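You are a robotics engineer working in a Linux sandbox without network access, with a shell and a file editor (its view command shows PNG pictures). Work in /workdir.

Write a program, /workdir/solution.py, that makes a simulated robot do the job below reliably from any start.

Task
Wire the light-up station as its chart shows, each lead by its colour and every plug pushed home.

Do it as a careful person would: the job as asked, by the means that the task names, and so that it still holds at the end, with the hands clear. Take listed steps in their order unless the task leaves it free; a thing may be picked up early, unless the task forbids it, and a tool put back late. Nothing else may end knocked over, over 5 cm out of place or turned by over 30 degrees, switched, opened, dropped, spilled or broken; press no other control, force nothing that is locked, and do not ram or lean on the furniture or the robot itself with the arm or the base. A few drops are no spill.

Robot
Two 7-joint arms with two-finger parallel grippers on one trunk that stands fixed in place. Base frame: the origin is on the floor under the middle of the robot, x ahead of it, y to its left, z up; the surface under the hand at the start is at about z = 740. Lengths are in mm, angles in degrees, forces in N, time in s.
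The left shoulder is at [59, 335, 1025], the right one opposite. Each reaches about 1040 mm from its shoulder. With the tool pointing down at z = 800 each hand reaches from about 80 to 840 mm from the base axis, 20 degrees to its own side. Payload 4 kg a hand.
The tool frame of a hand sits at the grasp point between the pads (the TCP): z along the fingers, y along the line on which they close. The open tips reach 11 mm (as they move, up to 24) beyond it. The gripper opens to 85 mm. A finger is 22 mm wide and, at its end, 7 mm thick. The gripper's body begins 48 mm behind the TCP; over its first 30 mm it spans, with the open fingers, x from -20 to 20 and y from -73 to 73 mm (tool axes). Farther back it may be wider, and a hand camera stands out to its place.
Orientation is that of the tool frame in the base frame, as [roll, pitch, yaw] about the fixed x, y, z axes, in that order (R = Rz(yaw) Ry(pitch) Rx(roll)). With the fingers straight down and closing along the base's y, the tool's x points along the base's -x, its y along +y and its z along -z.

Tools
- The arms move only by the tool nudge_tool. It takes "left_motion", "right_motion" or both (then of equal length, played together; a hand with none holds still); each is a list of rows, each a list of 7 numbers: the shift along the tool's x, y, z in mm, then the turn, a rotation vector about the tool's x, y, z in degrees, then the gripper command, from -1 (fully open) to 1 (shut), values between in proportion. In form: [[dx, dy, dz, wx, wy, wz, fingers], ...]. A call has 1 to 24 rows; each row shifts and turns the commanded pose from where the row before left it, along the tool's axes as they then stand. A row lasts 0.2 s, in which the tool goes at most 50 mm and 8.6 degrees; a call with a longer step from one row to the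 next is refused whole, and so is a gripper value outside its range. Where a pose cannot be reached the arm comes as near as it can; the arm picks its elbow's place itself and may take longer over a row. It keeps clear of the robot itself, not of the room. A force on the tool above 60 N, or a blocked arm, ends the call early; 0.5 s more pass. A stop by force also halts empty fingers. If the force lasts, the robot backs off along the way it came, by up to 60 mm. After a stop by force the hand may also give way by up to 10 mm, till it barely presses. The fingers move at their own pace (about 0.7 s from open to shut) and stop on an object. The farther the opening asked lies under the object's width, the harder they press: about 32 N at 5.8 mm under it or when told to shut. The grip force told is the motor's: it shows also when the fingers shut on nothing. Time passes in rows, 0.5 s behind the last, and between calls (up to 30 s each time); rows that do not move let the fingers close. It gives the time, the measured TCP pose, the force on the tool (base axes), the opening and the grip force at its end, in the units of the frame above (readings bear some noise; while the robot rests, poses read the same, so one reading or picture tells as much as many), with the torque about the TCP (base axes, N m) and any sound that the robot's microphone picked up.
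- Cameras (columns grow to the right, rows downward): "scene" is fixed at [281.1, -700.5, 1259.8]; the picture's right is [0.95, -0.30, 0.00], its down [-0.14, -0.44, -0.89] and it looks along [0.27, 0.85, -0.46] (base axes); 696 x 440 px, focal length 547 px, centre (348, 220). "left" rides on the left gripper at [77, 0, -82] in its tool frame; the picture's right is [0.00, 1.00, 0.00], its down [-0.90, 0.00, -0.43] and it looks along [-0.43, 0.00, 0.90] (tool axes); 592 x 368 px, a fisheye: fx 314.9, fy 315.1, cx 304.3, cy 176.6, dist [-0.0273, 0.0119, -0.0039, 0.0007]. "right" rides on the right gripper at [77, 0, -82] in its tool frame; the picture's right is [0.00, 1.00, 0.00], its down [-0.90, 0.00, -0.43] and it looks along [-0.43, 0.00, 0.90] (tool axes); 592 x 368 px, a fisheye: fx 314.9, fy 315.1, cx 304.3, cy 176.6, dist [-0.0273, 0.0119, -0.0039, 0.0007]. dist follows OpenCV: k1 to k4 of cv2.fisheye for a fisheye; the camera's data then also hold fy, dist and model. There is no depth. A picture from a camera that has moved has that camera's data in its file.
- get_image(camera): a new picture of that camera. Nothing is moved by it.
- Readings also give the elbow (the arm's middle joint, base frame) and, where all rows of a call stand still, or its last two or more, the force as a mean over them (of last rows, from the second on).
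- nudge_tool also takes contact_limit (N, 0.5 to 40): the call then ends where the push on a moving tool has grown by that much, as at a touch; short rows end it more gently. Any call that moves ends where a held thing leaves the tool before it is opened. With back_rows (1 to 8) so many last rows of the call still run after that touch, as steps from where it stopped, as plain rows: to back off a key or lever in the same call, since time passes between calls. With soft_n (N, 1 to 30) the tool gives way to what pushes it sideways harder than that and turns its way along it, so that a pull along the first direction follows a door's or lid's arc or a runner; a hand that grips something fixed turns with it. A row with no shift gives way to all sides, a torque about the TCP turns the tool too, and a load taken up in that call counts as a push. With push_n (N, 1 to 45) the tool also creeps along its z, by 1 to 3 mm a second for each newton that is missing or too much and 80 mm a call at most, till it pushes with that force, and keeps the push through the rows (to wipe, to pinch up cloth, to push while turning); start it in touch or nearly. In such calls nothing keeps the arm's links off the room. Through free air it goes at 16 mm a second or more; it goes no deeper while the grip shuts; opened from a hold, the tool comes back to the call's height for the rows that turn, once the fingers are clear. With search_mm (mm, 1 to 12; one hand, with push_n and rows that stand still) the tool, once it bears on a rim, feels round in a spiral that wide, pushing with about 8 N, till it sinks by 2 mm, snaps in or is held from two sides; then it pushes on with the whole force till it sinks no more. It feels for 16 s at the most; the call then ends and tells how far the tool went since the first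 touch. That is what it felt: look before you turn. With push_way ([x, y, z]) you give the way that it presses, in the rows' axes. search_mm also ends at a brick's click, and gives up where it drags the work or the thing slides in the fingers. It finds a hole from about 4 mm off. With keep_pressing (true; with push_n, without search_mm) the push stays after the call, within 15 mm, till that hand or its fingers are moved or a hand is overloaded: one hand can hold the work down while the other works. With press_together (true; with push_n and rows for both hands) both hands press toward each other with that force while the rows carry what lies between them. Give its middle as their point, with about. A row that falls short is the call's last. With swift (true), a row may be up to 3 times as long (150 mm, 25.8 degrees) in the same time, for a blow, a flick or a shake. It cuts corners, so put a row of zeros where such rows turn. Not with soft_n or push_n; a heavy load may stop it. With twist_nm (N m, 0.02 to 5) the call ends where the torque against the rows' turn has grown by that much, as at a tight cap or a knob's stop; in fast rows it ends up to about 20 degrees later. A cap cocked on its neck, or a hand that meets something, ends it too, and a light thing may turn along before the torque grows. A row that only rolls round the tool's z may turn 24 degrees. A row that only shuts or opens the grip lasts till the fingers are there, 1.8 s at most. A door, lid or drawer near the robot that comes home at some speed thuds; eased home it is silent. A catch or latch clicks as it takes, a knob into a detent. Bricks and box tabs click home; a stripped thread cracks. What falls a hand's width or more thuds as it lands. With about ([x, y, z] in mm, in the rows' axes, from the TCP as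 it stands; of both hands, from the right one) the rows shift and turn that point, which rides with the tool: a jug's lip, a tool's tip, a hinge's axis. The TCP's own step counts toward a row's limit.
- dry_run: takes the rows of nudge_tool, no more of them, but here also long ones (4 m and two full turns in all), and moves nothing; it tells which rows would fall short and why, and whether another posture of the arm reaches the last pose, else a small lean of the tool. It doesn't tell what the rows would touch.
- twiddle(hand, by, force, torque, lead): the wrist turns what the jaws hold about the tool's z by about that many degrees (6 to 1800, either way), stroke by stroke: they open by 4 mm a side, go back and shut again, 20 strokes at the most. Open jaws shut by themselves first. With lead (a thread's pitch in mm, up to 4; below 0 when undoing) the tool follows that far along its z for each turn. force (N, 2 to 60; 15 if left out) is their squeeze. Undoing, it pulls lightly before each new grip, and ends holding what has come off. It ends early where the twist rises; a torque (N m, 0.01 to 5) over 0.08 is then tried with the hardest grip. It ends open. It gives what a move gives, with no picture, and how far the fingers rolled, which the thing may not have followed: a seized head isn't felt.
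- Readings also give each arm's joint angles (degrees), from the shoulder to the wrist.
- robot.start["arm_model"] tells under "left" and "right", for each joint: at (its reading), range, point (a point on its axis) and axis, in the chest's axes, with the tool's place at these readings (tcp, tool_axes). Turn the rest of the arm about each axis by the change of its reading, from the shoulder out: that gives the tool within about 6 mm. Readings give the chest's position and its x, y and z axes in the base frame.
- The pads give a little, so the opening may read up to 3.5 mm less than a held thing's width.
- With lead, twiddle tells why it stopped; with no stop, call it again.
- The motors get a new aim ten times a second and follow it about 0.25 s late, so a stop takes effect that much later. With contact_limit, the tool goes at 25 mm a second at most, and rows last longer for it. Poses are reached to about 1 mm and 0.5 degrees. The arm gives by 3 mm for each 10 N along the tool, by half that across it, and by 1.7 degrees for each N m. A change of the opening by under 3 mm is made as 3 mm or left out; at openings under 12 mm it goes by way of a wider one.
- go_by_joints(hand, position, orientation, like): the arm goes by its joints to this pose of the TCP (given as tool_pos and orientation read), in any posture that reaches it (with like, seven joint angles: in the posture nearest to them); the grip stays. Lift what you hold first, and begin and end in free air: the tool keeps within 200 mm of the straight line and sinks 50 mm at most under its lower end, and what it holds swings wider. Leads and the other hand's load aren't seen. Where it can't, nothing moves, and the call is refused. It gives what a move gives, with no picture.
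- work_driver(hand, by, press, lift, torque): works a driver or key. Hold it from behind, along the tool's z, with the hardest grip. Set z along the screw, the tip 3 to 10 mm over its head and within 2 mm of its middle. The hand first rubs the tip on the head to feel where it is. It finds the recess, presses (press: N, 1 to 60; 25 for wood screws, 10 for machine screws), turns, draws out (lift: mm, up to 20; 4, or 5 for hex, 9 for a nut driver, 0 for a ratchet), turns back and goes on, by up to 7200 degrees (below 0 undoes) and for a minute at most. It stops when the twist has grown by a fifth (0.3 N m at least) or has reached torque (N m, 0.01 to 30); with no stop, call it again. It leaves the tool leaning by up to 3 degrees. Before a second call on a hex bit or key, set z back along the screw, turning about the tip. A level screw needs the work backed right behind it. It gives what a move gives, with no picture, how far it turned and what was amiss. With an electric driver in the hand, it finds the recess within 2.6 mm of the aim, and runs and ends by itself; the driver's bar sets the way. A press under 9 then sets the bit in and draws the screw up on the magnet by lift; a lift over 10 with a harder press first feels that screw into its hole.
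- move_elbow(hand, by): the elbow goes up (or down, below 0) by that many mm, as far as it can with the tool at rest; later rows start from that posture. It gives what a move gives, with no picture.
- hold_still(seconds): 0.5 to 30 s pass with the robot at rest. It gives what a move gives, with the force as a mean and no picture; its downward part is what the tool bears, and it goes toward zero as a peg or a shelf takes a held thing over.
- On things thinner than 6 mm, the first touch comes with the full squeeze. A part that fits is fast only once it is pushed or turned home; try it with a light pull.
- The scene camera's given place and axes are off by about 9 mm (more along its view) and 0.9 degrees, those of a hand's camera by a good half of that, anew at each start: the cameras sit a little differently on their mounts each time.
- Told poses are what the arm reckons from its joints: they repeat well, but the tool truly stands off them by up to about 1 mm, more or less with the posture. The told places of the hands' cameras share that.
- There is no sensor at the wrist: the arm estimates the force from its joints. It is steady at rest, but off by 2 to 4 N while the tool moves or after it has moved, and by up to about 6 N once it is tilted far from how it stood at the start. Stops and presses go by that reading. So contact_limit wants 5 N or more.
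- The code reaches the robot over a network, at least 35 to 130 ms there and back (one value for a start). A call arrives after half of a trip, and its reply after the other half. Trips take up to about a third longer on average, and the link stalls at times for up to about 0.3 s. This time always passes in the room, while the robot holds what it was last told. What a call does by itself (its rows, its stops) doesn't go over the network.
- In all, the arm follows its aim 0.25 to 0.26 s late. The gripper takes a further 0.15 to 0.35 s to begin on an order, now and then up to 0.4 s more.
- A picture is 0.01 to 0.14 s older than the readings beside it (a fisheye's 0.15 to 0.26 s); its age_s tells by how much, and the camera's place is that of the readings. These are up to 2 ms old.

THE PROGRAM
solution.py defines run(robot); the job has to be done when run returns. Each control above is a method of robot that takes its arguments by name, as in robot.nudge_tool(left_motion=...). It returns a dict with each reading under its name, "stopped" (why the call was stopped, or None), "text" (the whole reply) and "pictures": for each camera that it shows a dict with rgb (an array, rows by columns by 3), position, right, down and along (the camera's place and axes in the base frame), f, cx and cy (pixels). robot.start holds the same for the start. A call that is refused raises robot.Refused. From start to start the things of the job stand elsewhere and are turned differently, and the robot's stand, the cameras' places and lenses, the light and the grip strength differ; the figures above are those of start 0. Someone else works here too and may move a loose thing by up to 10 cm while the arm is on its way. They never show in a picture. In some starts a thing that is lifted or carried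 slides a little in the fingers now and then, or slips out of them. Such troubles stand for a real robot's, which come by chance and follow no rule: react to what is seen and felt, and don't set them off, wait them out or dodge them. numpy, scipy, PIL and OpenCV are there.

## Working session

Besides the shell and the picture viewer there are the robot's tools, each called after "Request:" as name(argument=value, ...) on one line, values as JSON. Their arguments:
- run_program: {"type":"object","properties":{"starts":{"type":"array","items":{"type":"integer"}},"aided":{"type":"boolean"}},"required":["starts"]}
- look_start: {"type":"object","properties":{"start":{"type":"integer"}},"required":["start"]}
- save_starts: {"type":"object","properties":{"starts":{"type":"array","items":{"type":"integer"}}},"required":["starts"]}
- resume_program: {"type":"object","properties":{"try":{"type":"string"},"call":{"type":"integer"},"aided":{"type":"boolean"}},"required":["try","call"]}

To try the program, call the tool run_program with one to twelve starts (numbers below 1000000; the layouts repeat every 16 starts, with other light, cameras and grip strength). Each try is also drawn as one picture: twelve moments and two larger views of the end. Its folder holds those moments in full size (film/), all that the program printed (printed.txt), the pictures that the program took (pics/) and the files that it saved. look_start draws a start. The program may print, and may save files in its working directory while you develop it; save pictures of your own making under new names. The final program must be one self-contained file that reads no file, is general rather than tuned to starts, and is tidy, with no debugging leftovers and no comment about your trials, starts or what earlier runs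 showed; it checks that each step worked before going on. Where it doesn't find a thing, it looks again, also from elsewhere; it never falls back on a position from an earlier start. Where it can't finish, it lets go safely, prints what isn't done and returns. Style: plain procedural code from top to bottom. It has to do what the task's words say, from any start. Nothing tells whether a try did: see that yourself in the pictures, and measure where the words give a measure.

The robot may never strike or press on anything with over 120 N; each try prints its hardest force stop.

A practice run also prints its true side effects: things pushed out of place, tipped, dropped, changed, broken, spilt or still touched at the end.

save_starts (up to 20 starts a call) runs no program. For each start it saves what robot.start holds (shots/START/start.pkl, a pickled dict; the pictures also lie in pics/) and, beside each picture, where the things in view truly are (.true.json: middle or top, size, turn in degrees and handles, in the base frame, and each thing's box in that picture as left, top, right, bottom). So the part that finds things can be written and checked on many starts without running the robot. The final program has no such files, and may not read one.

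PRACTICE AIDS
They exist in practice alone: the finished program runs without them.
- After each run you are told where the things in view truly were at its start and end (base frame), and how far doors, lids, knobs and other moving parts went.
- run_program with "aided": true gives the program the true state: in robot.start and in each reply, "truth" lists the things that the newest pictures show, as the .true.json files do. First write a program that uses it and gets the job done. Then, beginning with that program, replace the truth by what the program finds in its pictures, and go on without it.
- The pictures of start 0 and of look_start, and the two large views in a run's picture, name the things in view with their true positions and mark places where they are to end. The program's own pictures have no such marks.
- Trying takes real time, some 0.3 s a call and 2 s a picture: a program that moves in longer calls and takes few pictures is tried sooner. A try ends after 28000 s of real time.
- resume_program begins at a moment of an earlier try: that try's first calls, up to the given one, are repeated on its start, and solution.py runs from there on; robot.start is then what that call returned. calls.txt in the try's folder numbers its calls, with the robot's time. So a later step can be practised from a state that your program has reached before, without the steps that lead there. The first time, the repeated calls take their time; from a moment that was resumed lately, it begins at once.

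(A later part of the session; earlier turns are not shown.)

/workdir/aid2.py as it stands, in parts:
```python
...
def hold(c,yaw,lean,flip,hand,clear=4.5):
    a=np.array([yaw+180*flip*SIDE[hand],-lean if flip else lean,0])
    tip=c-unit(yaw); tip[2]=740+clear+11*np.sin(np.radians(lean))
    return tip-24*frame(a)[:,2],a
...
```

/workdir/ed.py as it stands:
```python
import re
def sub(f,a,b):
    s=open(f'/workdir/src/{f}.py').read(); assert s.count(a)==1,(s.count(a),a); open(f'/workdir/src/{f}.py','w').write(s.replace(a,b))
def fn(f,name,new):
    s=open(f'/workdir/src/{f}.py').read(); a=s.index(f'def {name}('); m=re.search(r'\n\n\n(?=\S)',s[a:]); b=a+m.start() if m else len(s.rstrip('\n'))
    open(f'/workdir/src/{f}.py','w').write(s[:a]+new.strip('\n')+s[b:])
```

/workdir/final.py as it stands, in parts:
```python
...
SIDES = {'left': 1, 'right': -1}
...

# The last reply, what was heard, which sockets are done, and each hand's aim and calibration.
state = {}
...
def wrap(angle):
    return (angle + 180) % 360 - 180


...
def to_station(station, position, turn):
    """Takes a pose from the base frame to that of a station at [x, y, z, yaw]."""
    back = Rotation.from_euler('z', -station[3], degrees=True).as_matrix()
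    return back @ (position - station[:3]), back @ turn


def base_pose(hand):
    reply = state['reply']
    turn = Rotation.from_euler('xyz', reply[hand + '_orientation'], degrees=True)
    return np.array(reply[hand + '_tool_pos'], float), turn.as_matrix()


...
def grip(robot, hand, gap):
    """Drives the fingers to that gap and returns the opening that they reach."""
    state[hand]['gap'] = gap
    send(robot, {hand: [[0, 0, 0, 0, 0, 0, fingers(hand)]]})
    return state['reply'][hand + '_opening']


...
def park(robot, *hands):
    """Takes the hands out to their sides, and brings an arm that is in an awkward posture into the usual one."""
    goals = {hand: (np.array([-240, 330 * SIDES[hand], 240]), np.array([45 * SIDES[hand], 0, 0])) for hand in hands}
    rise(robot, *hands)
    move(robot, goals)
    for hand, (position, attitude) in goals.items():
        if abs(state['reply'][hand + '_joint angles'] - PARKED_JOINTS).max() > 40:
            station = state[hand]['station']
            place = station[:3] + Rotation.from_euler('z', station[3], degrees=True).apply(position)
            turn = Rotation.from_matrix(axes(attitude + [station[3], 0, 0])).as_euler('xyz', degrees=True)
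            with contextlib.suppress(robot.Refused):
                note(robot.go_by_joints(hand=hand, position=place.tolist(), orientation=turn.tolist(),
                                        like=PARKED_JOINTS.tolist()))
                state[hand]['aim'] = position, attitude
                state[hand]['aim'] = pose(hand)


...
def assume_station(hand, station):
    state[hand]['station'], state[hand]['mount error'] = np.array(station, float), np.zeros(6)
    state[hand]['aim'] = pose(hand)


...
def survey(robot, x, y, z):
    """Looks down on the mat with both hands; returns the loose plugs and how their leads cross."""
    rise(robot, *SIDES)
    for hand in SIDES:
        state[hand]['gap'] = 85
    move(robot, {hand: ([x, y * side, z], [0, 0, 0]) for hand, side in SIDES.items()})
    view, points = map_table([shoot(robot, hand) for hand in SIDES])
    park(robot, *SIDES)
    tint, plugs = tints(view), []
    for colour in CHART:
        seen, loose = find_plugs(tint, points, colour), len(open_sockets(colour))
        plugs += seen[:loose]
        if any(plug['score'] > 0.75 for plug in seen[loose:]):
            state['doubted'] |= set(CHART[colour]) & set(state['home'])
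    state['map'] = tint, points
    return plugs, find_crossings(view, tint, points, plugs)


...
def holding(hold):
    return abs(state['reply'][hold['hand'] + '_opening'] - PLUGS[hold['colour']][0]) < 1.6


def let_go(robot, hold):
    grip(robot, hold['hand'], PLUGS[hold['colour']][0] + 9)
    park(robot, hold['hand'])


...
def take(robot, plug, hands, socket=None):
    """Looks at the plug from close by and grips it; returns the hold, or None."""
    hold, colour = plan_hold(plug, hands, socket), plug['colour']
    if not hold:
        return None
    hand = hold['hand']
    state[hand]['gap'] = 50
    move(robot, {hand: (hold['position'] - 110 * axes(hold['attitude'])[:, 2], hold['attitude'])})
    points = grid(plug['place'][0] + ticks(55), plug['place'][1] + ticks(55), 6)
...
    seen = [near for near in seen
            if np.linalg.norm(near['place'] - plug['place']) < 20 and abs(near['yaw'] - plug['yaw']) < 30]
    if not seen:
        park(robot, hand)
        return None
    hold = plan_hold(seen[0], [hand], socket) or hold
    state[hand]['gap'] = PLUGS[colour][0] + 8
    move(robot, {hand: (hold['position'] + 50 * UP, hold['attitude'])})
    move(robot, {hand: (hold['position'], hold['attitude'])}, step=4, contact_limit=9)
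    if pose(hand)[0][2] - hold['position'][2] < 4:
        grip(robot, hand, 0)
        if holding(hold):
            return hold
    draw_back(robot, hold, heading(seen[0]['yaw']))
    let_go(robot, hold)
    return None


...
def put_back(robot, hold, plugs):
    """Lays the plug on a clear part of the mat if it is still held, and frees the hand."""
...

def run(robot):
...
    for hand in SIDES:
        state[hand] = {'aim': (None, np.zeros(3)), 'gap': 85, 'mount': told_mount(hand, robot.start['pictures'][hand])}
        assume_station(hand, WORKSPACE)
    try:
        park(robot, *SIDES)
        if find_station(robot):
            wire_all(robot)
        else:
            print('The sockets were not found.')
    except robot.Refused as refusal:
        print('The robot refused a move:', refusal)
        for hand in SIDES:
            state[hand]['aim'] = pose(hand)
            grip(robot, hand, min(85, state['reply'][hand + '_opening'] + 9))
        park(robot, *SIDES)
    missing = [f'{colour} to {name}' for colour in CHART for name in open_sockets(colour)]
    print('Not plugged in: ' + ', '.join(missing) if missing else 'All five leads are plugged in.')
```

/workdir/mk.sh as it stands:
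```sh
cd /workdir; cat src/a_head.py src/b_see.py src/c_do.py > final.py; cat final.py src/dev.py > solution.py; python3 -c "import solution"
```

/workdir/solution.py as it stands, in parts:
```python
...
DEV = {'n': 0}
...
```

```bash
cd /workdir; cat > e.py <<'EOF'
from ed import *
fn('a_head','pose','''
def pose(hand, near=None):
    """Where the hand is: its position, and its attitude counted within half a turn of near or of its aim."""
    position, turn = to_station(state[hand]['station'], *base_pose(hand))
    yaw, tilt, pitch = Rotation.from_matrix(turn).as_euler('ZXY', degrees=True)
    near = state[hand]['aim'][1] if near is None else near
    return position, near + wrap(np.array([yaw, 180 - pitch, tilt]) - near)
''')
sub('a_head','''                state[hand]['aim'] = position, attitude
                state[hand]['aim'] = pose(hand)
''','''                state[hand]['aim'] = pose(hand, attitude)
''')
sub('a_head','''np.array(station, float), np.zeros(6)
    state[hand]['aim'] = pose(hand)
''','''np.array(station, float), np.zeros(6)
    state[hand]['aim'] = pose(hand, np.zeros(3))
''')
sub('a_head',"# The last reply, what was heard, which sockets are done, and each hand's aim and calibration.","# The last reply, what was heard, which sockets are done, and each hand's aim, hold and calibration.")
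sub('c_do',"{'aim': (None, np.zeros(3)), 'gap': 85, 'mount'","{'gap': 85, 'hold': None, 'mount'")
sub('c_do','''def let_go(robot, hold):
''','''def let_go(robot, hold):
    state[hold['hand']]['hold'] = None
''')
sub('c_do','''        if holding(hold):
            return hold
''','''        if holding(hold):
            state[hand]['hold'] = hold
            return hold
''')
sub('c_do','''        for hand in SIDES:
            state[hand]['aim'] = pose(hand)
            grip(robot, hand, min(85, state['reply'][hand + '_opening'] + 9))
        park(robot, *SIDES)
''','''        give_up(robot)
''')
sub('c_do','''def run(robot):
''','''def give_up(robot):
    """Lays down the plugs that the hands hold, opens the fingers and takes the hands away."""
    for hand in SIDES:
        state[hand]['aim'] = pose(hand)
        if state[hand]['hold']:
            put_back(robot, state[hand]['hold'], [])
        else:
            grip(robot, hand, min(85, state['reply'][hand + '_opening'] + 9))
    park(robot, *SIDES)


def run(robot):
''')
EOF
python3 e.py; sh mk.sh; cat >> solution.py <<'EOF'


_probe = probe
def probe(robot, hold, y, z):
    robot.nudge_tool(left_motion=[[500, 0, 0, 0, 0, 0, 1]])
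EOF
sed -n '/^def take(/,/^def rake/p;/^def wire_all/,$p' final.py
```

```text
def take(robot, plug, hands, socket=None):
    """Looks at the plug from close by and grips it; returns the hold, or None."""
    hold, colour = plan_hold(plug, hands, socket), plug['colour']
    if not hold:
        return None
    hand = hold['hand']
    state[hand]['gap'] = 50
    move(robot, {hand: (hold['position'] - 110 * axes(hold['attitude'])[:, 2], hold['attitude'])})
    points = grid(plug['place'][0] + ticks(55), plug['place'][1] + ticks(55), 6)
    seen = find_plugs(tints(top_view(shoot(robot, hand), points)), points, colour)
    seen = [near for near in seen
            if np.linalg.norm(near['place'] - plug['place']) < 20 and abs(near['yaw'] - plug['yaw']) < 30]
    if not seen:
        park(robot, hand)
        return None
    hold = plan_hold(seen[0], [hand], socket) or hold
    state[hand]['gap'] = PLUGS[colour][0] + 8
    move(robot, {hand: (hold['position'] + 50 * UP, hold['attitude'])})
    move(robot, {hand: (hold['position'], hold['attitude'])}, step=4, contact_limit=9)
    if pose(hand)[0][2] - hold['position'][2] < 4:
        grip(robot, hand, 0)
        if holding(hold):
            state[hand]['hold'] = hold
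            return hold
    draw_back(robot, hold, heading(seen[0]['yaw']))
    let_go(robot, hold)
    return None


def rake(robot, plug):
def wire_all(robot):
    """Looks, and then rechecks, clears or wires one thing, till nothing is left to do or to try."""
    tries, shifts, rechecks = dict.fromkeys(CHART, 0), 0, 0
    while True:
        for viewpoint in SURVEY_VIEWS:
            plugs, crossings = survey(robot, *viewpoint)
            if len(plugs) + len(state['home']) == 2 * len(CHART):
                break
        if state['doubted'] and rechecks < 3:
            rechecks += 1
            for socket in sorted(state['doubted'] & set(state['home'])):
                recheck(robot, socket, plugs)
            state['doubted'] = set()
            continue
        plugs = [plug for plug in plugs if tries[plug['colour']] < 7]
        if not plugs:
            return
        order = choose_order([colour for colour in CHART if any(plug['colour'] == colour for plug in plugs)],
                             plugs, crossings)
        cramped = [plug for plug in plugs
                   if tilt_needed(plug) > (6 if plug['colour'] in KEYED or tries[plug['colour']] else 16)]
        easing = choose_shift(plugs, order)
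        if cramped and shifts < 15:
            shifts += 1
            rake(robot, cramped[0])
        elif easing and shifts < 15:
            shifts += 1
            shift(robot, *easing)
        else:
            tries[order[0]] += 1
            wire(robot, order[0], plugs)


def give_up(robot):
    """Lays down the plugs that the hands hold, opens the fingers and takes the hands away."""
    for hand in SIDES:
        state[hand]['aim'] = pose(hand)
        if state[hand]['hold']:
            put_back(robot, state[hand]['hold'], [])
        else:
            grip(robot, hand, min(85, state['reply'][hand + '_opening'] + 9))
    park(robot, *SIDES)


def run(robot):
    state.update({'reply': robot.start, 'heard': '', 'home': {}, 'doubted': set()})
    for hand in SIDES:
        state[hand] = {'gap': 85, 'hold': None, 'mount': told_mount(hand, robot.start['pictures'][hand])}
        assume_station(hand, WORKSPACE)
    try:
        park(robot, *SIDES)
        if find_station(robot):
            wire_all(robot)
        else:
            print('The sockets were not found.')
    except robot.Refused as refusal:
        print('The robot refused a move:', refusal)
        give_up(robot)
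    missing = [f'{colour} to {name}' for colour in CHART for name in open_sockets(colour)]
    print('Not plugged in: ' + ', '.join(missing) if missing else 'All five leads are plugged in.')
```

Request:
run_program(starts=[15])

```text
start 15: the program ran to its end; ended at 218 s after 146 calls; force stops 0; side effects: none; picture: runs/032_start15/film.png
truly, at the start (base frame, mm): red lead middle [622.0, -64.0, 742.0]; red plug middle [636.0, 137.0, 746.0], turned -4.0 degrees; red plug middle [607.0, -265.0, 746.0], turned 176.0 degrees; blue lead middle [532.0, -56.0, 744.0]; blue plug middle [515.0, 144.0, 745.0], turned 3.0 degrees; blue plug middle [540.0, -257.0, 745.0], turned 178.0 degrees; black lead middle [550.0, -51.0, 742.0]; black plug middle [595.0, 145.0, 746.0], turned -15.0 degrees; black plug middle [495.0, -244.0, 746.0], turned 170.0 degrees; yellow lead middle [465.0, -132.0, 742.0]; yellow plug middle [460.0, 71.0, 746.0], turned 1.0 degrees; yellow plug middle [468.0, -335.0, 746.0], turned -179.0 degrees; green lead middle [429.0, -138.0, 742.0]; green plug middle [430.0, 65.0, 745.0], turned 0.0 degrees; green plug middle [427.0, -342.0, 745.0], turned 180.0 degrees
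truly, at the end (base frame, mm): red lead middle [500.0, -12.0, 747.0]; red plug middle [635.0, 106.0, 748.0], turned -83.0 degrees; red plug middle [482.0, -192.0, 746.0], turned -150.0 degrees; blue lead middle [525.0, -56.0, 744.0]; blue plug middle [515.0, 144.0, 745.0], turned 3.0 degrees; blue plug middle [539.0, -256.0, 745.0], turned -176.0 degrees; black lead middle [533.0, -79.0, 742.0]; black plug middle [580.0, 117.0, 746.0], turned -16.0 degrees; black plug middle [487.0, -275.0, 746.0], turned 169.0 degrees; yellow lead middle [465.0, -132.0, 742.0]; yellow plug middle [460.0, 71.0, 746.0], turned 1.0 degrees; yellow plug middle [468.0, -335.0, 746.0], turned -179.0 degrees; green lead middle [429.0, -138.0, 742.0]; green plug middle [430.0, 65.0, 745.0], turned 0.0 degrees; green plug middle [427.0, -342.0, 745.0], turned 180.0 degrees; brass guide plate middle [500.0, -545.0, 744.0], turned -86.0 degrees
The robot refused a move: row 1 steps farther than a row can; nothing moved
Not plugged in: red to supply LED, red to jig LAMP, black to supply 3V, black to jig LOGIC, blue to generator VIDEO, blue to jig VIDEO, yellow to generator DATA, yellow to jig DATA, green to generator SYNC, green to jig SYNC
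```

```bash
cd /workdir; tail -32 runs/032_start15/log.txt | sed -E 's/ J\[[^]]*\]//g; s/stopped in row [0-9]+ \(\w+ hand\): the force on the tool changed.*/STOP/; s/ +/ /g' | cut -c1-170
```

```text
 182 take r [ -55.3 -228.2 138.2] [-88. 0. 1.1] F[-0.7 -0.4 -0.6] o50.0 
 pic 28 take right
 185 take r [ -53.6 -229.1 78.7] [-92.2 0. 0.7] F[1. 0.4 1.2] o20.0 
 188 take r [ -52.2 -228.2 27.4] [-92.2 0. 0.7] F[-0.1 0. 0.6] o20.0 
 190 take r [ -52.1 -228.3 27.8] [-91.7 0. 0.7] F[ 0.2 -0.4 0.7] o11.9 
< take <r red jig LAMP [-92. 0. 0.9]>
 191 carry l [-61.3 168.7 74.1] [88. 0. 0.2] F[ 0.5 -0.1 -1.3] o11.9 r [ -58. -228.4 73.2] [-91.7 0. 0.7] F[ 0.3 1.2 -0.8] o11.9 
 193 carry l [-129.7 174.8 120. ] [20.2 0. 0. ] F[-0.6 -1.1 -1. ] o11.9 r [-189.4 -94.8 119.8] [-60.1 -0.2 -0.1] F[ 0.8 -0.4 -1.2] o11.9 
> plug_in <l red supply LED [88. 0. -0.]>
 194 carry l [-92.4 175.3 92.9] [-0.1 0.4 0. ] F[-1.1 -0.3 -0.9] o11.9 
 196 carry l [-41.5 174.3 58.7] [0. 0.1 0. ] F[-0.7 -0.6 -0.5] o11.9 
> put_back <l red supply LED [88. 0. -0.]>
 196 carry l [-43.9 175. 58.8] [0. 0.1 0. ] F[-1.2 -0.7 -0.3] o11.9 
 198 carry l [-89.7 175.9 80. ] [0. 0.1 0. ] F[ 1.3 -1.1 -1.7] o11.9 
 198 carry l [-80.1 159.7 79.3] [0. 0. 0.1] F[ 0. -0.8 -1.8] o11.9 
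 199 carry l [-80.1 159.9 46.9] [0. 0.1 0.1] F[-1.1 -0.1 -0.3] o11.9 
 201 lay_down l [-79.7 159.7 29.7] [0. 0. 0.] F[-0.7 -1.8 0. ] o11.9 
 202 let_go l [-80. 159.8 28.4] [0. 0. 0.] F[-1.6 -0.7 -1.6] o20.8 
 204 rise l [-79.4 159.8 129.3] [0. 0. 0.] F[-0.6 -1.2 -0.3] o20.8 
 206 park l [-240.2 329.8 240.3] [44.9 -0.1 -0.2] F[-2.2 -0.2 -1.4] o20.8 
< put_back None
> put_back <r red jig LAMP [-92. 0. 0.9]>
 207 carry r [-189.4 -95. 119.7] [-60.1 -0.1 0. ] F[ 0.7 -0.2 0.4] o11.9 
 208 carry r [-189.4 -95. 119.7] [-60.1 -0.1 0. ] F[ 0.7 -0.3 0.3] o11.9 
 209 carry r [-179.6 -89.6 79.5] [-60.1 -0.1 0. ] F[-0.5 0. 0.7] o11.9 
 210 carry r [-179.8 -90.2 45.8] [-60. -0.1 0. ] F[-0.8 0.6 0.4] o11.9 
 212 lay_down r [-179.6 -90. 29. ] [-60.1 -0.1 0. ] F[0.1 0.5 1.5] o11.9 
 213 let_go r [-179.6 -90. 29.1] [-60.1 -0.1 0. ] F[0. 0.6 1.6] o20.8 
 214 rise r [-179.8 -90.8 130.8] [-60.1 -0.1 0.1] F[ 0.9 -0.3 0.1] o20.8 
 217 park r [-239.4 -329.8 239.7] [-45. 0.2 0.1] F[ 0.4 -0.5 -0.2] o20.8 
< put_back None
 218 park l [-239.4 330.6 240.2] [44.8 0.3 0.2] F[-0.3 -1.9 -1.6] o20.8 r [-239.4 -329.6 239.7] [-45. 0.2 0. ] F[ 0.3 -0.3 -0.2] o20.8 
```

```bash
cd /workdir; cp -r src src_032; sh mk.sh; cp final.py solution.py; cp final.py sol_033.py; grep -c "open(\|pickle\|DEV\|truth" solution.py; md5sum solution.py
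```

```text
0
49c766a4d74cde4fd108f11fad0acea8  solution.py
```

Request:
run_program(starts=[1600,2401,3202,4003,4804,5605,6406,7207,8008,8809,9610,10411])

```text
start 1600: the program ran to its end; ended at 402 s after 272 calls; force stops 0; side effects: none; picture: runs/033_start1600/film.png
truly, at the start (base frame, mm): red lead middle [613.0, -26.0, 742.0]; red plug middle [619.0, 176.0, 746.0], turned -2.0 degrees; red plug middle [607.0, -227.0, 746.0], turned 178.0 degrees; blue lead middle [532.0, -34.0, 744.0]; blue plug middle [537.0, 166.0, 746.0], turned -4.0 degrees; blue plug middle [527.0, -235.0, 745.0], turned 176.0 degrees; black lead middle [541.0, 62.0, 742.0]; black plug middle [598.0, 252.0, 746.0], turned -13.0 degrees; black plug middle [505.0, -134.0, 746.0], turned 179.0 degrees; yellow lead middle [466.0, 35.0, 742.0]; yellow plug middle [462.0, 238.0, 746.0], turned 1.0 degrees; yellow plug middle [469.0, -168.0, 746.0], turned -179.0 degrees; green lead middle [419.0, 46.0, 742.0]; green plug middle [401.0, 249.0, 745.0], turned 5.0 degrees; green plug middle [435.0, -157.0, 745.0], turned -175.0 degrees; brass guide plate middle [500.0, -445.0, 744.0], turned -86.0 degrees
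truly, at the end (base frame, mm): red lead middle [541.0, 119.0, 758.0]; red plug middle [646.0, 175.0, 776.0], turned -90.0 degrees; red plug middle [646.0, 66.0, 776.0], turned -90.0 degrees; blue lead middle [540.0, -96.0, 758.0]; blue plug middle [646.0, -66.0, 776.0], turned -90.0 degrees; blue plug middle [646.0, -130.0, 776.0], turned -90.0 degrees; black lead middle [540.0, 163.0, 759.0]; black plug middle [646.0, 217.0, 776.0], turned -90.0 degrees; black plug middle [646.0, 110.0, 776.0], turned -90.0 degrees; yellow lead middle [543.0, -98.0, 760.0]; yellow plug middle [648.0, -22.0, 776.0], turned -90.0 degrees; yellow plug middle [648.0, -172.0, 776.0], turned -90.0 degrees; green lead middle [567.0, -118.0, 767.0]; green plug middle [648.0, 22.0, 776.0], turned -90.0 degrees; green plug middle [648.0, -256.0, 776.0], turned -90.0 degrees; brass guide plate middle [500.0, -445.0, 744.0], turned -86.0 degrees
All five leads are plugged in.

start 2401: the program ran to its end; ended at 407 s after 266 calls; force stops 0; side effects: none; picture: runs/033_start2401/film.png
truly, at the start (base frame, mm): red lead middle [630.0, -17.0, 742.0]; red plug middle [637.0, 185.0, 746.0], turned -2.0 degrees; red plug middle [621.0, -218.0, 746.0], turned 178.0 degrees; blue lead middle [548.0, 16.0, 742.0]; blue plug middle [547.0, 217.0, 745.0], turned 0.0 degrees; blue plug middle [547.0, -185.0, 745.0], turned -180.0 degrees; black lead middle [515.0, -3.0, 742.0]; black plug middle [515.0, 199.0, 746.0], turned 0.0 degrees; black plug middle [514.0, -204.0, 746.0], turned 180.0 degrees; yellow lead middle [473.0, 48.0, 742.0]; yellow plug middle [475.0, 251.0, 746.0], turned -1.0 degrees; yellow plug middle [469.0, -155.0, 746.0], turned 179.0 degrees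; green lead middle [412.0, -38.0, 742.0]; green plug middle [422.0, 165.0, 745.0], turned -3.0 degrees; green plug middle [400.0, -241.0, 745.0], turned 177.0 degrees; brass guide plate middle [500.0, -445.0, 744.0], turned -86.0 degrees
truly, at the end (base frame, mm): red lead middle [541.0, 120.0, 757.0]; red plug middle [646.0, 175.0, 776.0], turned -90.0 degrees; red plug middle [646.0, 66.0, 776.0], turned -90.0 degrees; blue lead middle [540.0, -95.0, 758.0]; blue plug middle [646.0, -66.0, 776.0], turned -90.0 degrees; blue plug middle [646.0, -130.0, 776.0], turned -90.0 degrees; black lead middle [540.0, 163.0, 759.0]; black plug middle [646.0, 217.0, 776.0], turned -90.0 degrees; black plug middle [646.0, 110.0, 775.0], turned -90.0 degrees; yellow lead middle [543.0, -98.0, 760.0]; yellow plug middle [648.0, -22.0, 776.0], turned -90.0 degrees; yellow plug middle [648.0, -172.0, 776.0], turned -90.0 degrees; green lead middle [567.0, -117.0, 767.0]; green plug middle [648.0, 22.0, 776.0], turned -90.0 degrees; green plug middle [648.0, -256.0, 776.0], turned -90.0 degrees; brass guide plate middle [500.0, -445.0, 744.0], turned -86.0 degrees
All five leads are plugged in.

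start 3202: the program ran to its end; ended at 395 s after 269 calls; force stops 0; side effects: none; picture: runs/033_start3202/film.png
truly, at the start (base frame, mm): red lead middle [619.0, 96.0, 742.0]; red plug middle [606.0, 297.0, 746.0], turned 3.0 degrees; red plug middle [630.0, -104.0, 746.0], turned -177.0 degrees; blue lead middle [562.0, 82.0, 742.0]; blue plug middle [566.0, 283.0, 745.0], turned -1.0 degrees; blue plug middle [557.0, -119.0, 745.0], turned 179.0 degrees; black lead middle [505.0, 134.0, 742.0]; black plug middle [499.0, 335.0, 746.0], turned 2.0 degrees; black plug middle [510.0, -67.0, 746.0], turned -178.0 degrees; yellow lead middle [459.0, 105.0, 742.0]; yellow plug middle [458.0, 308.0, 746.0], turned 0.0 degrees; yellow plug middle [459.0, -98.0, 746.0], turned -180.0 degrees; green lead middle [415.0, 125.0, 742.0]; green plug middle [417.0, 329.0, 745.0], turned -1.0 degrees; green plug middle [411.0, -78.0, 745.0], turned 179.0 degrees; brass guide plate middle [500.0, -345.0, 744.0], turned -86.0 degrees
truly, at the end (base frame, mm): red lead middle [540.0, 220.0, 758.0]; red plug middle [646.0, 275.0, 776.0], turned -90.0 degrees; red plug middle [646.0, 166.0, 776.0], turned -90.0 degrees; blue lead middle [540.0, 4.0, 758.0]; blue plug middle [646.0, 34.0, 776.0], turned -90.0 degrees; blue plug middle [646.0, -30.0, 776.0], turned -90.0 degrees; black lead middle [540.0, 264.0, 758.0]; black plug middle [646.0, 317.0, 776.0], turned -90.0 degrees; black plug middle [646.0, 210.0, 775.0], turned -90.0 degrees; yellow lead middle [543.0, 2.0, 760.0]; yellow plug middle [648.0, 78.0, 776.0], turned -90.0 degrees; yellow plug middle [648.0, -72.0, 776.0], turned -90.0 degrees; green lead middle [567.0, -18.0,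 768.0]; green plug middle [648.0, 122.0, 776.0], turned -90.0 degrees; green plug middle [649.0, -156.0, 776.0], turned -90.0 degrees; brass guide plate middle [500.0, -345.0, 744.0], turned -86.0 degrees
All five leads are plugged in.

start 4003: the program ran to its end; ended at 444 s after 285 calls; force stops 0; side effects: none; picture: runs/033_start4003/film.png
truly, at the start (base frame, mm): red lead middle [628.0, 32.0, 742.0]; red plug middle [629.0, 233.0, 746.0], turned -1.0 degrees; red plug middle [625.0, -169.0, 746.0], turned 179.0 degrees; blue lead middle [576.0, -1.0, 742.0]; blue plug middle [562.0, 199.0, 745.0], turned 4.0 degrees; blue plug middle [589.0, -202.0, 745.0], turned -176.0 degrees; black lead middle [515.0, -6.0, 742.0]; black plug middle [517.0, 195.0, 746.0], turned -1.0 degrees; black plug middle [512.0, -208.0, 746.0], turned 179.0 degrees; yellow lead middle [474.0, -10.0, 742.0]; yellow plug middle [474.0, 193.0, 746.0], turned 0.0 degrees; yellow plug middle [473.0, -213.0, 746.0], turned 180.0 degrees; green lead middle [435.0, -27.0, 742.0]; green plug middle [425.0, 177.0, 745.0], turned 3.0 degrees; green plug middle [444.0, -230.0, 745.0], turned -177.0 degrees; brass guide plate middle [500.0, -445.0, 744.0], turned -86.0 degrees
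truly, at the end (base frame, mm): red lead middle [541.0, 120.0, 757.0]; red plug middle [646.0, 175.0, 776.0], turned -90.0 degrees; red plug middle [646.0, 66.0, 776.0], turned -90.0 degrees; blue lead middle [539.0, -97.0, 759.0]; blue plug middle [646.0, -65.0, 776.0], turned -91.0 degrees; blue plug middle [646.0, -130.0, 776.0], turned -89.0 degrees; black lead middle [540.0, 164.0, 760.0]; black plug middle [646.0, 217.0, 776.0], turned -90.0 degrees; black plug middle [646.0, 110.0, 776.0], turned -90.0 degrees; yellow lead middle [543.0, -97.0, 761.0]; yellow plug middle [648.0, -22.0, 776.0], turned -90.0 degrees; yellow plug middle [648.0, -172.0, 776.0], turned -90.0 degrees; green lead middle [567.0, -118.0, 768.0]; green plug middle [648.0, 22.0, 776.0], turned -90.0 degrees; green plug middle [649.0, -256.0, 776.0], turned -90.0 degrees; brass guide plate middle [500.0, -445.0, 744.0], turned -86.0 degrees
All five leads are plugged in.

start 4804: the program ran to its end; ended at 488 s after 350 calls; force stops 0; side effects: none; picture: runs/033_start4804/film.png
truly, at the start (base frame, mm): red lead middle [580.0, 60.0, 742.0]; red plug middle [551.0, 258.0, 746.0], turned 8.0 degrees; red plug middle [605.0, -140.0, 746.0], turned -174.0 degrees; blue lead middle [566.0, -8.0, 743.0]; blue plug middle [580.0, 191.0, 746.0], turned -12.0 degrees; blue plug middle [575.0, -208.0, 745.0], turned -179.0 degrees; black lead middle [498.0, -55.0, 742.0]; black plug middle [487.0, 146.0, 746.0], turned 3.0 degrees; black plug middle [508.0, -256.0, 746.0], turned -177.0 degrees; yellow lead middle [464.0, 53.0, 742.0]; yellow plug middle [460.0, 256.0, 746.0], turned 1.0 degrees; yellow plug middle [467.0, -150.0, 746.0], turned -179.0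 degrees; green lead middle [405.0, 27.0, 742.0]; green plug middle [401.0, 231.0, 745.0], turned 1.0 degrees; green plug middle [408.0, -176.0, 745.0], turned -179.0 degrees; brass guide plate middle [500.0, -445.0, 744.0], turned -86.0 degrees
truly, at the end (base frame, mm): red lead middle [540.0, 120.0, 758.0]; red plug middle [646.0, 175.0, 776.0], turned -90.0 degrees; red plug middle [646.0, 66.0, 776.0], turned -90.0 degrees; blue lead middle [540.0, -93.0, 758.0]; blue plug middle [646.0, -65.0, 776.0], turned -92.0 degrees; blue plug middle [646.0, -130.0, 776.0], turned -89.0 degrees; black lead middle [540.0, 164.0, 759.0]; black plug middle [646.0, 217.0, 776.0], turned -90.0 degrees; black plug middle [646.0, 110.0, 776.0], turned -90.0 degrees; yellow lead middle [543.0, -98.0, 760.0]; yellow plug middle [648.0, -22.0, 775.0], turned -90.0 degrees; yellow plug middle [648.0, -172.0, 776.0], turned -90.0 degrees; green lead middle [567.0, -118.0, 767.0]; green plug middle [648.0, 22.0, 776.0], turned -90.0 degrees; green plug middle [649.0, -256.0, 776.0], turned -90.0 degrees; brass guide plate middle [500.0, -445.0, 744.0], turned -86.0 degrees
All five leads are plugged in.

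start 5605: the program ran to its end; ended at 414 s after 272 calls; force stops 0; side effects: none; picture: runs/033_start5605/film.png
truly, at the start (base frame, mm): red lead middle [603.0, -42.0, 742.0]; red plug middle [593.0, 159.0, 746.0], turned 3.0 degrees; red plug middle [611.0, -243.0, 746.0], turned -177.0 degrees; blue lead middle [534.0, 14.0, 742.0]; blue plug middle [538.0, 215.0, 745.0], turned -1.0 degrees; blue plug middle [528.0, -187.0, 745.0], turned 179.0 degrees; black lead middle [486.0, -41.0, 742.0]; black plug middle [482.0, 160.0, 746.0], turned 1.0 degrees; black plug middle [488.0, -243.0, 746.0], turned -179.0 degrees; yellow lead middle [461.0, 52.0, 742.0]; yellow plug middle [464.0, 255.0, 746.0], turned -1.0 degrees; yellow plug middle [455.0, -151.0, 746.0], turned 179.0 degrees; green lead middle [405.0, 29.0, 742.0]; green plug middle [408.0, 233.0, 745.0], turned -1.0 degrees; green plug middle [401.0, -174.0, 745.0], turned 179.0 degrees; brass guide plate middle [500.0, -445.0, 744.0], turned -86.0 degrees
truly, at the end (base frame, mm): red lead middle [541.0, 120.0, 757.0]; red plug middle [646.0, 175.0, 776.0], turned -90.0 degrees; red plug middle [646.0, 66.0, 776.0], turned -90.0 degrees; blue lead middle [540.0, -96.0, 758.0]; blue plug middle [646.0, -66.0, 776.0], turned -90.0 degrees; blue plug middle [646.0, -130.0, 776.0], turned -90.0 degrees; black lead middle [540.0, 164.0, 759.0]; black plug middle [646.0, 217.0, 776.0], turned -90.0 degrees; black plug middle [646.0, 110.0, 776.0], turned -90.0 degrees; yellow lead middle [543.0, -98.0, 760.0]; yellow plug middle [648.0, -22.0, 776.0], turned -90.0 degrees; yellow plug middle [648.0, -172.0, 776.0], turned -90.0 degrees; green lead middle [567.0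, -117.0, 768.0]; green plug middle [648.0, 22.0, 776.0], turned -90.0 degrees; green plug middle [648.0, -256.0, 776.0], turned -90.0 degrees; brass guide plate middle [500.0, -445.0, 744.0], turned -86.0 degrees
All five leads are plugged in.

start 6406: the program ran to its end; ended at 416 s after 284 calls; force stops 0; side effects: none; picture: runs/033_start6406/film.png
truly, at the start (base frame, mm): red lead middle [620.0, -43.0, 742.0]; red plug middle [631.0, 158.0, 746.0], turned -4.0 degrees; red plug middle [607.0, -244.0, 746.0], turned 176.0 degrees; blue lead middle [536.0, 51.0, 742.0]; blue plug middle [505.0, 249.0, 745.0], turned 15.0 degrees; blue plug middle [562.0, -148.0, 745.0], turned -171.0 degrees; black lead middle [511.0, -29.0, 742.0]; black plug middle [508.0, 172.0, 746.0], turned 2.0 degrees; black plug middle [511.0, -230.0, 746.0], turned -180.0 degrees; yellow lead middle [468.0, -41.0, 742.0]; yellow plug middle [459.0, 162.0, 746.0], turned 2.0 degrees; yellow plug middle [475.0, -244.0, 746.0], turned -178.0 degrees; green lead middle [428.0, 15.0, 742.0]; green plug middle [411.0, 217.0, 745.0], turned 4.0 degrees; green plug middle [443.0, -188.0, 745.0], turned -176.0 degrees; brass guide plate middle [500.0, -445.0, 744.0], turned -86.0 degrees
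truly, at the end (base frame, mm): red lead middle [541.0, 118.0, 758.0]; red plug middle [646.0, 175.0, 776.0], turned -90.0 degrees; red plug middle [646.0, 66.0, 776.0], turned -90.0 degrees; blue lead middle [540.0, -97.0, 758.0]; blue plug middle [646.0, -66.0, 776.0], turned -90.0 degrees; blue plug middle [646.0, -130.0, 776.0], turned -90.0 degrees; black lead middle [540.0, 163.0, 759.0]; black plug middle [646.0, 217.0, 776.0], turned -90.0 degrees; black plug middle [646.0, 110.0, 776.0], turned -90.0 degrees; yellow lead middle [543.0, -98.0, 760.0]; yellow plug middle [648.0, -22.0, 776.0], turned -90.0 degrees; yellow plug middle [648.0, -172.0, 776.0], turned -90.0 degrees; green lead middle [567.0, -118.0, 767.0]; green plug middle [648.0, 22.0, 776.0], turned -90.0 degrees; green plug middle [648.0, -256.0, 776.0], turned -90.0 degrees; brass guide plate middle [500.0, -445.0, 744.0], turned -86.0 degrees
All five leads are plugged in.

start 7207: the program ran to its end; ended at 366 s after 253 calls; force stops 0; side effects: none; picture: runs/033_start7207/film.png
truly, at the start (base frame, mm): red lead middle [611.0, 32.0, 742.0]; red plug middle [595.0, 233.0, 746.0], turned 4.0 degrees; red plug middle [626.0, -169.0, 746.0], turned -176.0 degrees; blue lead middle [559.0, 40.0, 742.0]; blue plug middle [559.0, 241.0, 745.0], turned 0.0 degrees; blue plug middle [557.0, -161.0, 745.0], turned 180.0 degrees; black lead middle [509.0, 34.0, 742.0]; black plug middle [501.0, 235.0, 746.0], turned 2.0 degrees; black plug middle [515.0, -167.0, 746.0], turned -178.0 degrees; yellow lead middle [474.0, -4.0, 744.0]; yellow plug middle [463.0, 198.0, 746.0], turned -1.0 degrees; yellow plug middle [471.0, -206.0, 746.0], turned 176.0 degrees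; green lead middle [467.0, -38.0, 742.0]; green plug middle [429.0, 161.0, 745.0], turned 2.0 degrees; green plug middle [516.0, -235.0, 745.0], turned -167.0 degrees; brass guide plate middle [500.0, -445.0, 744.0], turned -86.0 degrees
truly, at the end (base frame, mm): red lead middle [541.0, 119.0, 757.0]; red plug middle [646.0, 175.0, 776.0], turned -90.0 degrees; red plug middle [646.0, 66.0, 776.0], turned -90.0 degrees; blue lead middle [540.0, -97.0, 758.0]; blue plug middle [646.0, -66.0, 776.0], turned -90.0 degrees; blue plug middle [646.0, -130.0, 776.0], turned -90.0 degrees; black lead middle [540.0, 162.0, 757.0]; black plug middle [646.0, 217.0, 775.0], turned -90.0 degrees; black plug middle [646.0, 110.0, 775.0], turned -90.0 degrees; yellow lead middle [543.0, -97.0, 760.0]; yellow plug middle [648.0, -22.0, 776.0], turned -90.0 degrees; yellow plug middle [648.0, -172.0, 776.0], turned -90.0 degrees; green lead middle [567.0, -117.0, 767.0]; green plug middle [648.0, 22.0, 776.0], turned -90.0 degrees; green plug middle [648.0, -256.0, 776.0], turned -90.0 degrees; brass guide plate middle [500.0, -445.0, 744.0], turned -86.0 degrees
All five leads are plugged in.

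start 8008: the program ran to its end; ended at 445 s after 304 calls; force stops 0; side effects: none; picture: runs/033_start8008/film.png
truly, at the start (base frame, mm): red lead middle [607.0, 56.0, 743.0]; red plug middle [636.0, 256.0, 746.0], turned -8.0 degrees; red plug middle [570.0, -142.0, 748.0], turned 169.0 degrees; blue lead middle [576.0, -40.0, 742.0]; blue plug middle [567.0, 161.0, 745.0], turned 2.0 degrees; blue plug middle [584.0, -241.0, 745.0], turned -178.0 degrees; black lead middle [491.0, 41.0, 742.0]; black plug middle [475.0, 242.0, 746.0], turned 4.0 degrees; black plug middle [504.0, -160.0, 746.0], turned -176.0 degrees; yellow lead middle [470.0, -28.0, 742.0]; yellow plug middle [461.0, 175.0, 746.0], turned 2.0 degrees; yellow plug middle [476.0, -231.0, 746.0], turned -178.0 degrees; green lead middle [423.0, -36.0, 742.0]; green plug middle [413.0, 167.0, 745.0], turned 2.0 degrees; green plug middle [431.0, -240.0, 745.0], turned -178.0 degrees
truly, at the end (base frame, mm): red lead middle [541.0, 119.0, 759.0]; red plug middle [646.0, 175.0, 776.0], turned -90.0 degrees; red plug middle [646.0, 66.0, 777.0], turned -90.0 degrees; blue lead middle [540.0, -96.0, 758.0]; blue plug middle [646.0, -66.0, 776.0], turned -90.0 degrees; blue plug middle [646.0, -130.0, 776.0], turned -90.0 degrees; black lead middle [540.0, 163.0, 759.0]; black plug middle [646.0, 217.0, 776.0], turned -90.0 degrees; black plug middle [646.0, 110.0, 776.0], turned -90.0 degrees; yellow lead middle [543.0, -98.0, 760.0]; yellow plug middle [648.0, -22.0, 776.0], turned -90.0 degrees; yellow plug middle [648.0, -172.0, 776.0], turned -90.0 degrees; green lead middle [567.0, -118.0, 767.0]; green plug middle [648.0, 22.0, 776.0], turned -90.0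 degrees; green plug middle [648.0, -256.0, 776.0], turned -90.0 degrees; brass guide plate middle [500.0, -445.0, 744.0], turned -86.0 degrees
All five leads are plugged in.

start 8809: the program ran to its end; ended at 365 s after 253 calls; force stops 0; side effects: none; picture: runs/033_start8809/film.png
truly, at the start (base frame, mm): red lead middle [606.0, -73.0, 742.0]; red plug middle [613.0, 128.0, 746.0], turned -2.0 degrees; red plug middle [597.0, -274.0, 746.0], turned 178.0 degrees; blue lead middle [552.0, -81.0, 742.0]; blue plug middle [553.0, 120.0, 745.0], turned -1.0 degrees; blue plug middle [549.0, -282.0, 745.0], turned 179.0 degrees; black lead middle [511.0, -47.0, 742.0]; black plug middle [511.0, 154.0, 746.0], turned 0.0 degrees; black plug middle [511.0, -249.0, 746.0], turned -180.0 degrees; yellow lead middle [478.0, -52.0, 742.0]; yellow plug middle [478.0, 151.0, 746.0], turned 0.0 degrees; yellow plug middle [476.0, -255.0, 746.0], turned 180.0 degrees; green lead middle [430.0, -1.0, 742.0]; green plug middle [446.0, 202.0, 745.0], turned -5.0 degrees; green plug middle [413.0, -204.0, 745.0], turned 175.0 degrees
truly, at the end (base frame, mm): red lead middle [541.0, 70.0, 758.0]; red plug middle [646.0, 125.0, 776.0], turned -90.0 degrees; red plug middle [646.0, 16.0, 776.0], turned -90.0 degrees; blue lead middle [540.0, -147.0, 758.0]; blue plug middle [646.0, -116.0, 776.0], turned -90.0 degrees; blue plug middle [646.0, -180.0, 776.0], turned -90.0 degrees; black lead middle [540.0, 114.0, 759.0]; black plug middle [646.0, 167.0, 776.0], turned -90.0 degrees; black plug middle [646.0, 60.0, 776.0], turned -90.0 degrees; yellow lead middle [543.0, -147.0, 760.0]; yellow plug middle [648.0, -72.0, 776.0], turned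 -90.0 degrees; yellow plug middle [648.0, -222.0, 776.0], turned -90.0 degrees; green lead middle [567.0, -167.0, 768.0]; green plug middle [648.0, -28.0, 776.0], turned -90.0 degrees; green plug middle [649.0, -306.0, 776.0], turned -90.0 degrees; brass guide plate middle [500.0, -495.0, 744.0], turned -86.0 degrees
All five leads are plugged in.

start 9610: the program ran to its end; ended at 417 s after 266 calls; force stops 0; side effects: none; picture: runs/033_start9610/film.png
truly, at the start (base frame, mm): red lead middle [669.0, -22.0, 742.0]; red plug middle [681.0, 179.0, 746.0], turned -4.0 degrees; red plug middle [655.0, -223.0, 746.0], turned 176.0 degrees; blue lead middle [599.0, -95.0, 742.0]; blue plug middle [607.0, 106.0, 745.0], turned -2.0 degrees; blue plug middle [590.0, -295.0, 745.0], turned 178.0 degrees; black lead middle [563.0, -31.0, 742.0]; black plug middle [561.0, 170.0, 746.0], turned 0.0 degrees; black plug middle [562.0, -233.0, 746.0], turned -180.0 degrees; yellow lead middle [518.0, -62.0, 742.0]; yellow plug middle [517.0, 141.0, 746.0], turned 0.0 degrees; yellow plug middle [517.0, -265.0, 746.0], turned -180.0 degrees; green lead middle [478.0, -10.0, 742.0]; green plug middle [484.0, 193.0, 745.0], turned -2.0 degrees; green plug middle [470.0, -214.0, 745.0], turned 178.0 degrees; brass guide plate middle [550.0, -495.0, 744.0], turned -86.0 degrees
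truly, at the end (base frame, mm): red lead middle [591.0, 70.0, 758.0]; red plug middle [696.0, 125.0, 776.0], turned -90.0 degrees; red plug middle [696.0, 16.0, 776.0], turned -90.0 degrees; blue lead middle [590.0, -147.0, 759.0]; blue plug middle [696.0, -116.0, 776.0], turned -91.0 degrees; blue plug middle [696.0, -180.0, 776.0], turned -89.0 degrees; black lead middle [590.0, 114.0, 759.0]; black plug middle [696.0, 167.0, 776.0], turned -90.0 degrees; black plug middle [696.0, 60.0, 776.0], turned -90.0 degrees; yellow lead middle [593.0, -147.0, 761.0]; yellow plug middle [698.0, -72.0, 776.0], turned -90.0 degrees; yellow plug middle [698.0, -222.0, 776.0], turned -90.0 degrees; green lead middle [617.0, -168.0, 768.0]; green plug middle [698.0, -28.0, 776.0], turned -90.0 degrees; green plug middle [699.0, -306.0, 776.0], turned -90.0 degrees; brass guide plate middle [550.0, -495.0, 744.0], turned -86.0 degrees
All five leads are plugged in.

start 10411: the program ran to its end; ended at 394 s after 272 calls; force stops 0; side effects: none; picture: runs/033_start10411/film.png
truly, at the start (base frame, mm): red lead middle [595.0, 56.0, 742.0]; red plug middle [595.0, 257.0, 746.0], turned 0.0 degrees; red plug middle [594.0, -146.0, 746.0], turned 180.0 degrees; blue lead middle [559.0, -37.0, 742.0]; blue plug middle [555.0, 164.0, 745.0], turned 1.0 degrees; blue plug middle [561.0, -238.0, 745.0], turned -179.0 degrees; black lead middle [509.0, 17.0, 742.0]; black plug middle [504.0, 219.0, 746.0], turned 1.0 degrees; black plug middle [512.0, -184.0, 746.0], turned -179.0 degrees; yellow lead middle [460.0, -23.0, 742.0]; yellow plug middle [455.0, 180.0, 746.0], turned 1.0 degrees; yellow plug middle [463.0, -226.0, 746.0], turned -179.0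 degrees; green lead middle [422.0, -18.0, 742.0]; green plug middle [410.0, 185.0, 745.0], turned 3.0 degrees; green plug middle [433.0, -221.0, 745.0], turned -177.0 degrees; brass guide plate middle [500.0, -445.0, 744.0], turned -86.0 degrees
truly, at the end (base frame, mm): red lead middle [541.0, 120.0, 758.0]; red plug middle [646.0, 175.0, 776.0], turned -90.0 degrees; red plug middle [646.0, 66.0, 775.0], turned -90.0 degrees; blue lead middle [540.0, -97.0, 759.0]; blue plug middle [646.0, -66.0, 776.0], turned -91.0 degrees; blue plug middle [646.0, -130.0, 776.0], turned -90.0 degrees; black lead middle [540.0, 163.0, 759.0]; black plug middle [646.0, 217.0, 776.0], turned -90.0 degrees; black plug middle [646.0, 110.0, 776.0], turned -90.0 degrees; yellow lead middle [543.0, -98.0, 760.0]; yellow plug middle [648.0, -22.0, 776.0], turned -90.0 degrees; yellow plug middle [648.0, -172.0, 776.0], turned -90.0 degrees; green lead middle [567.0, -118.0, 768.0]; green plug middle [648.0, 22.0, 776.0], turned -90.0 degrees; green plug middle [648.0, -256.0, 776.0], turned -90.0 degrees; brass guide plate middle [500.0, -445.0, 744.0], turned -86.0 degrees
All five leads are plugged in.
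```

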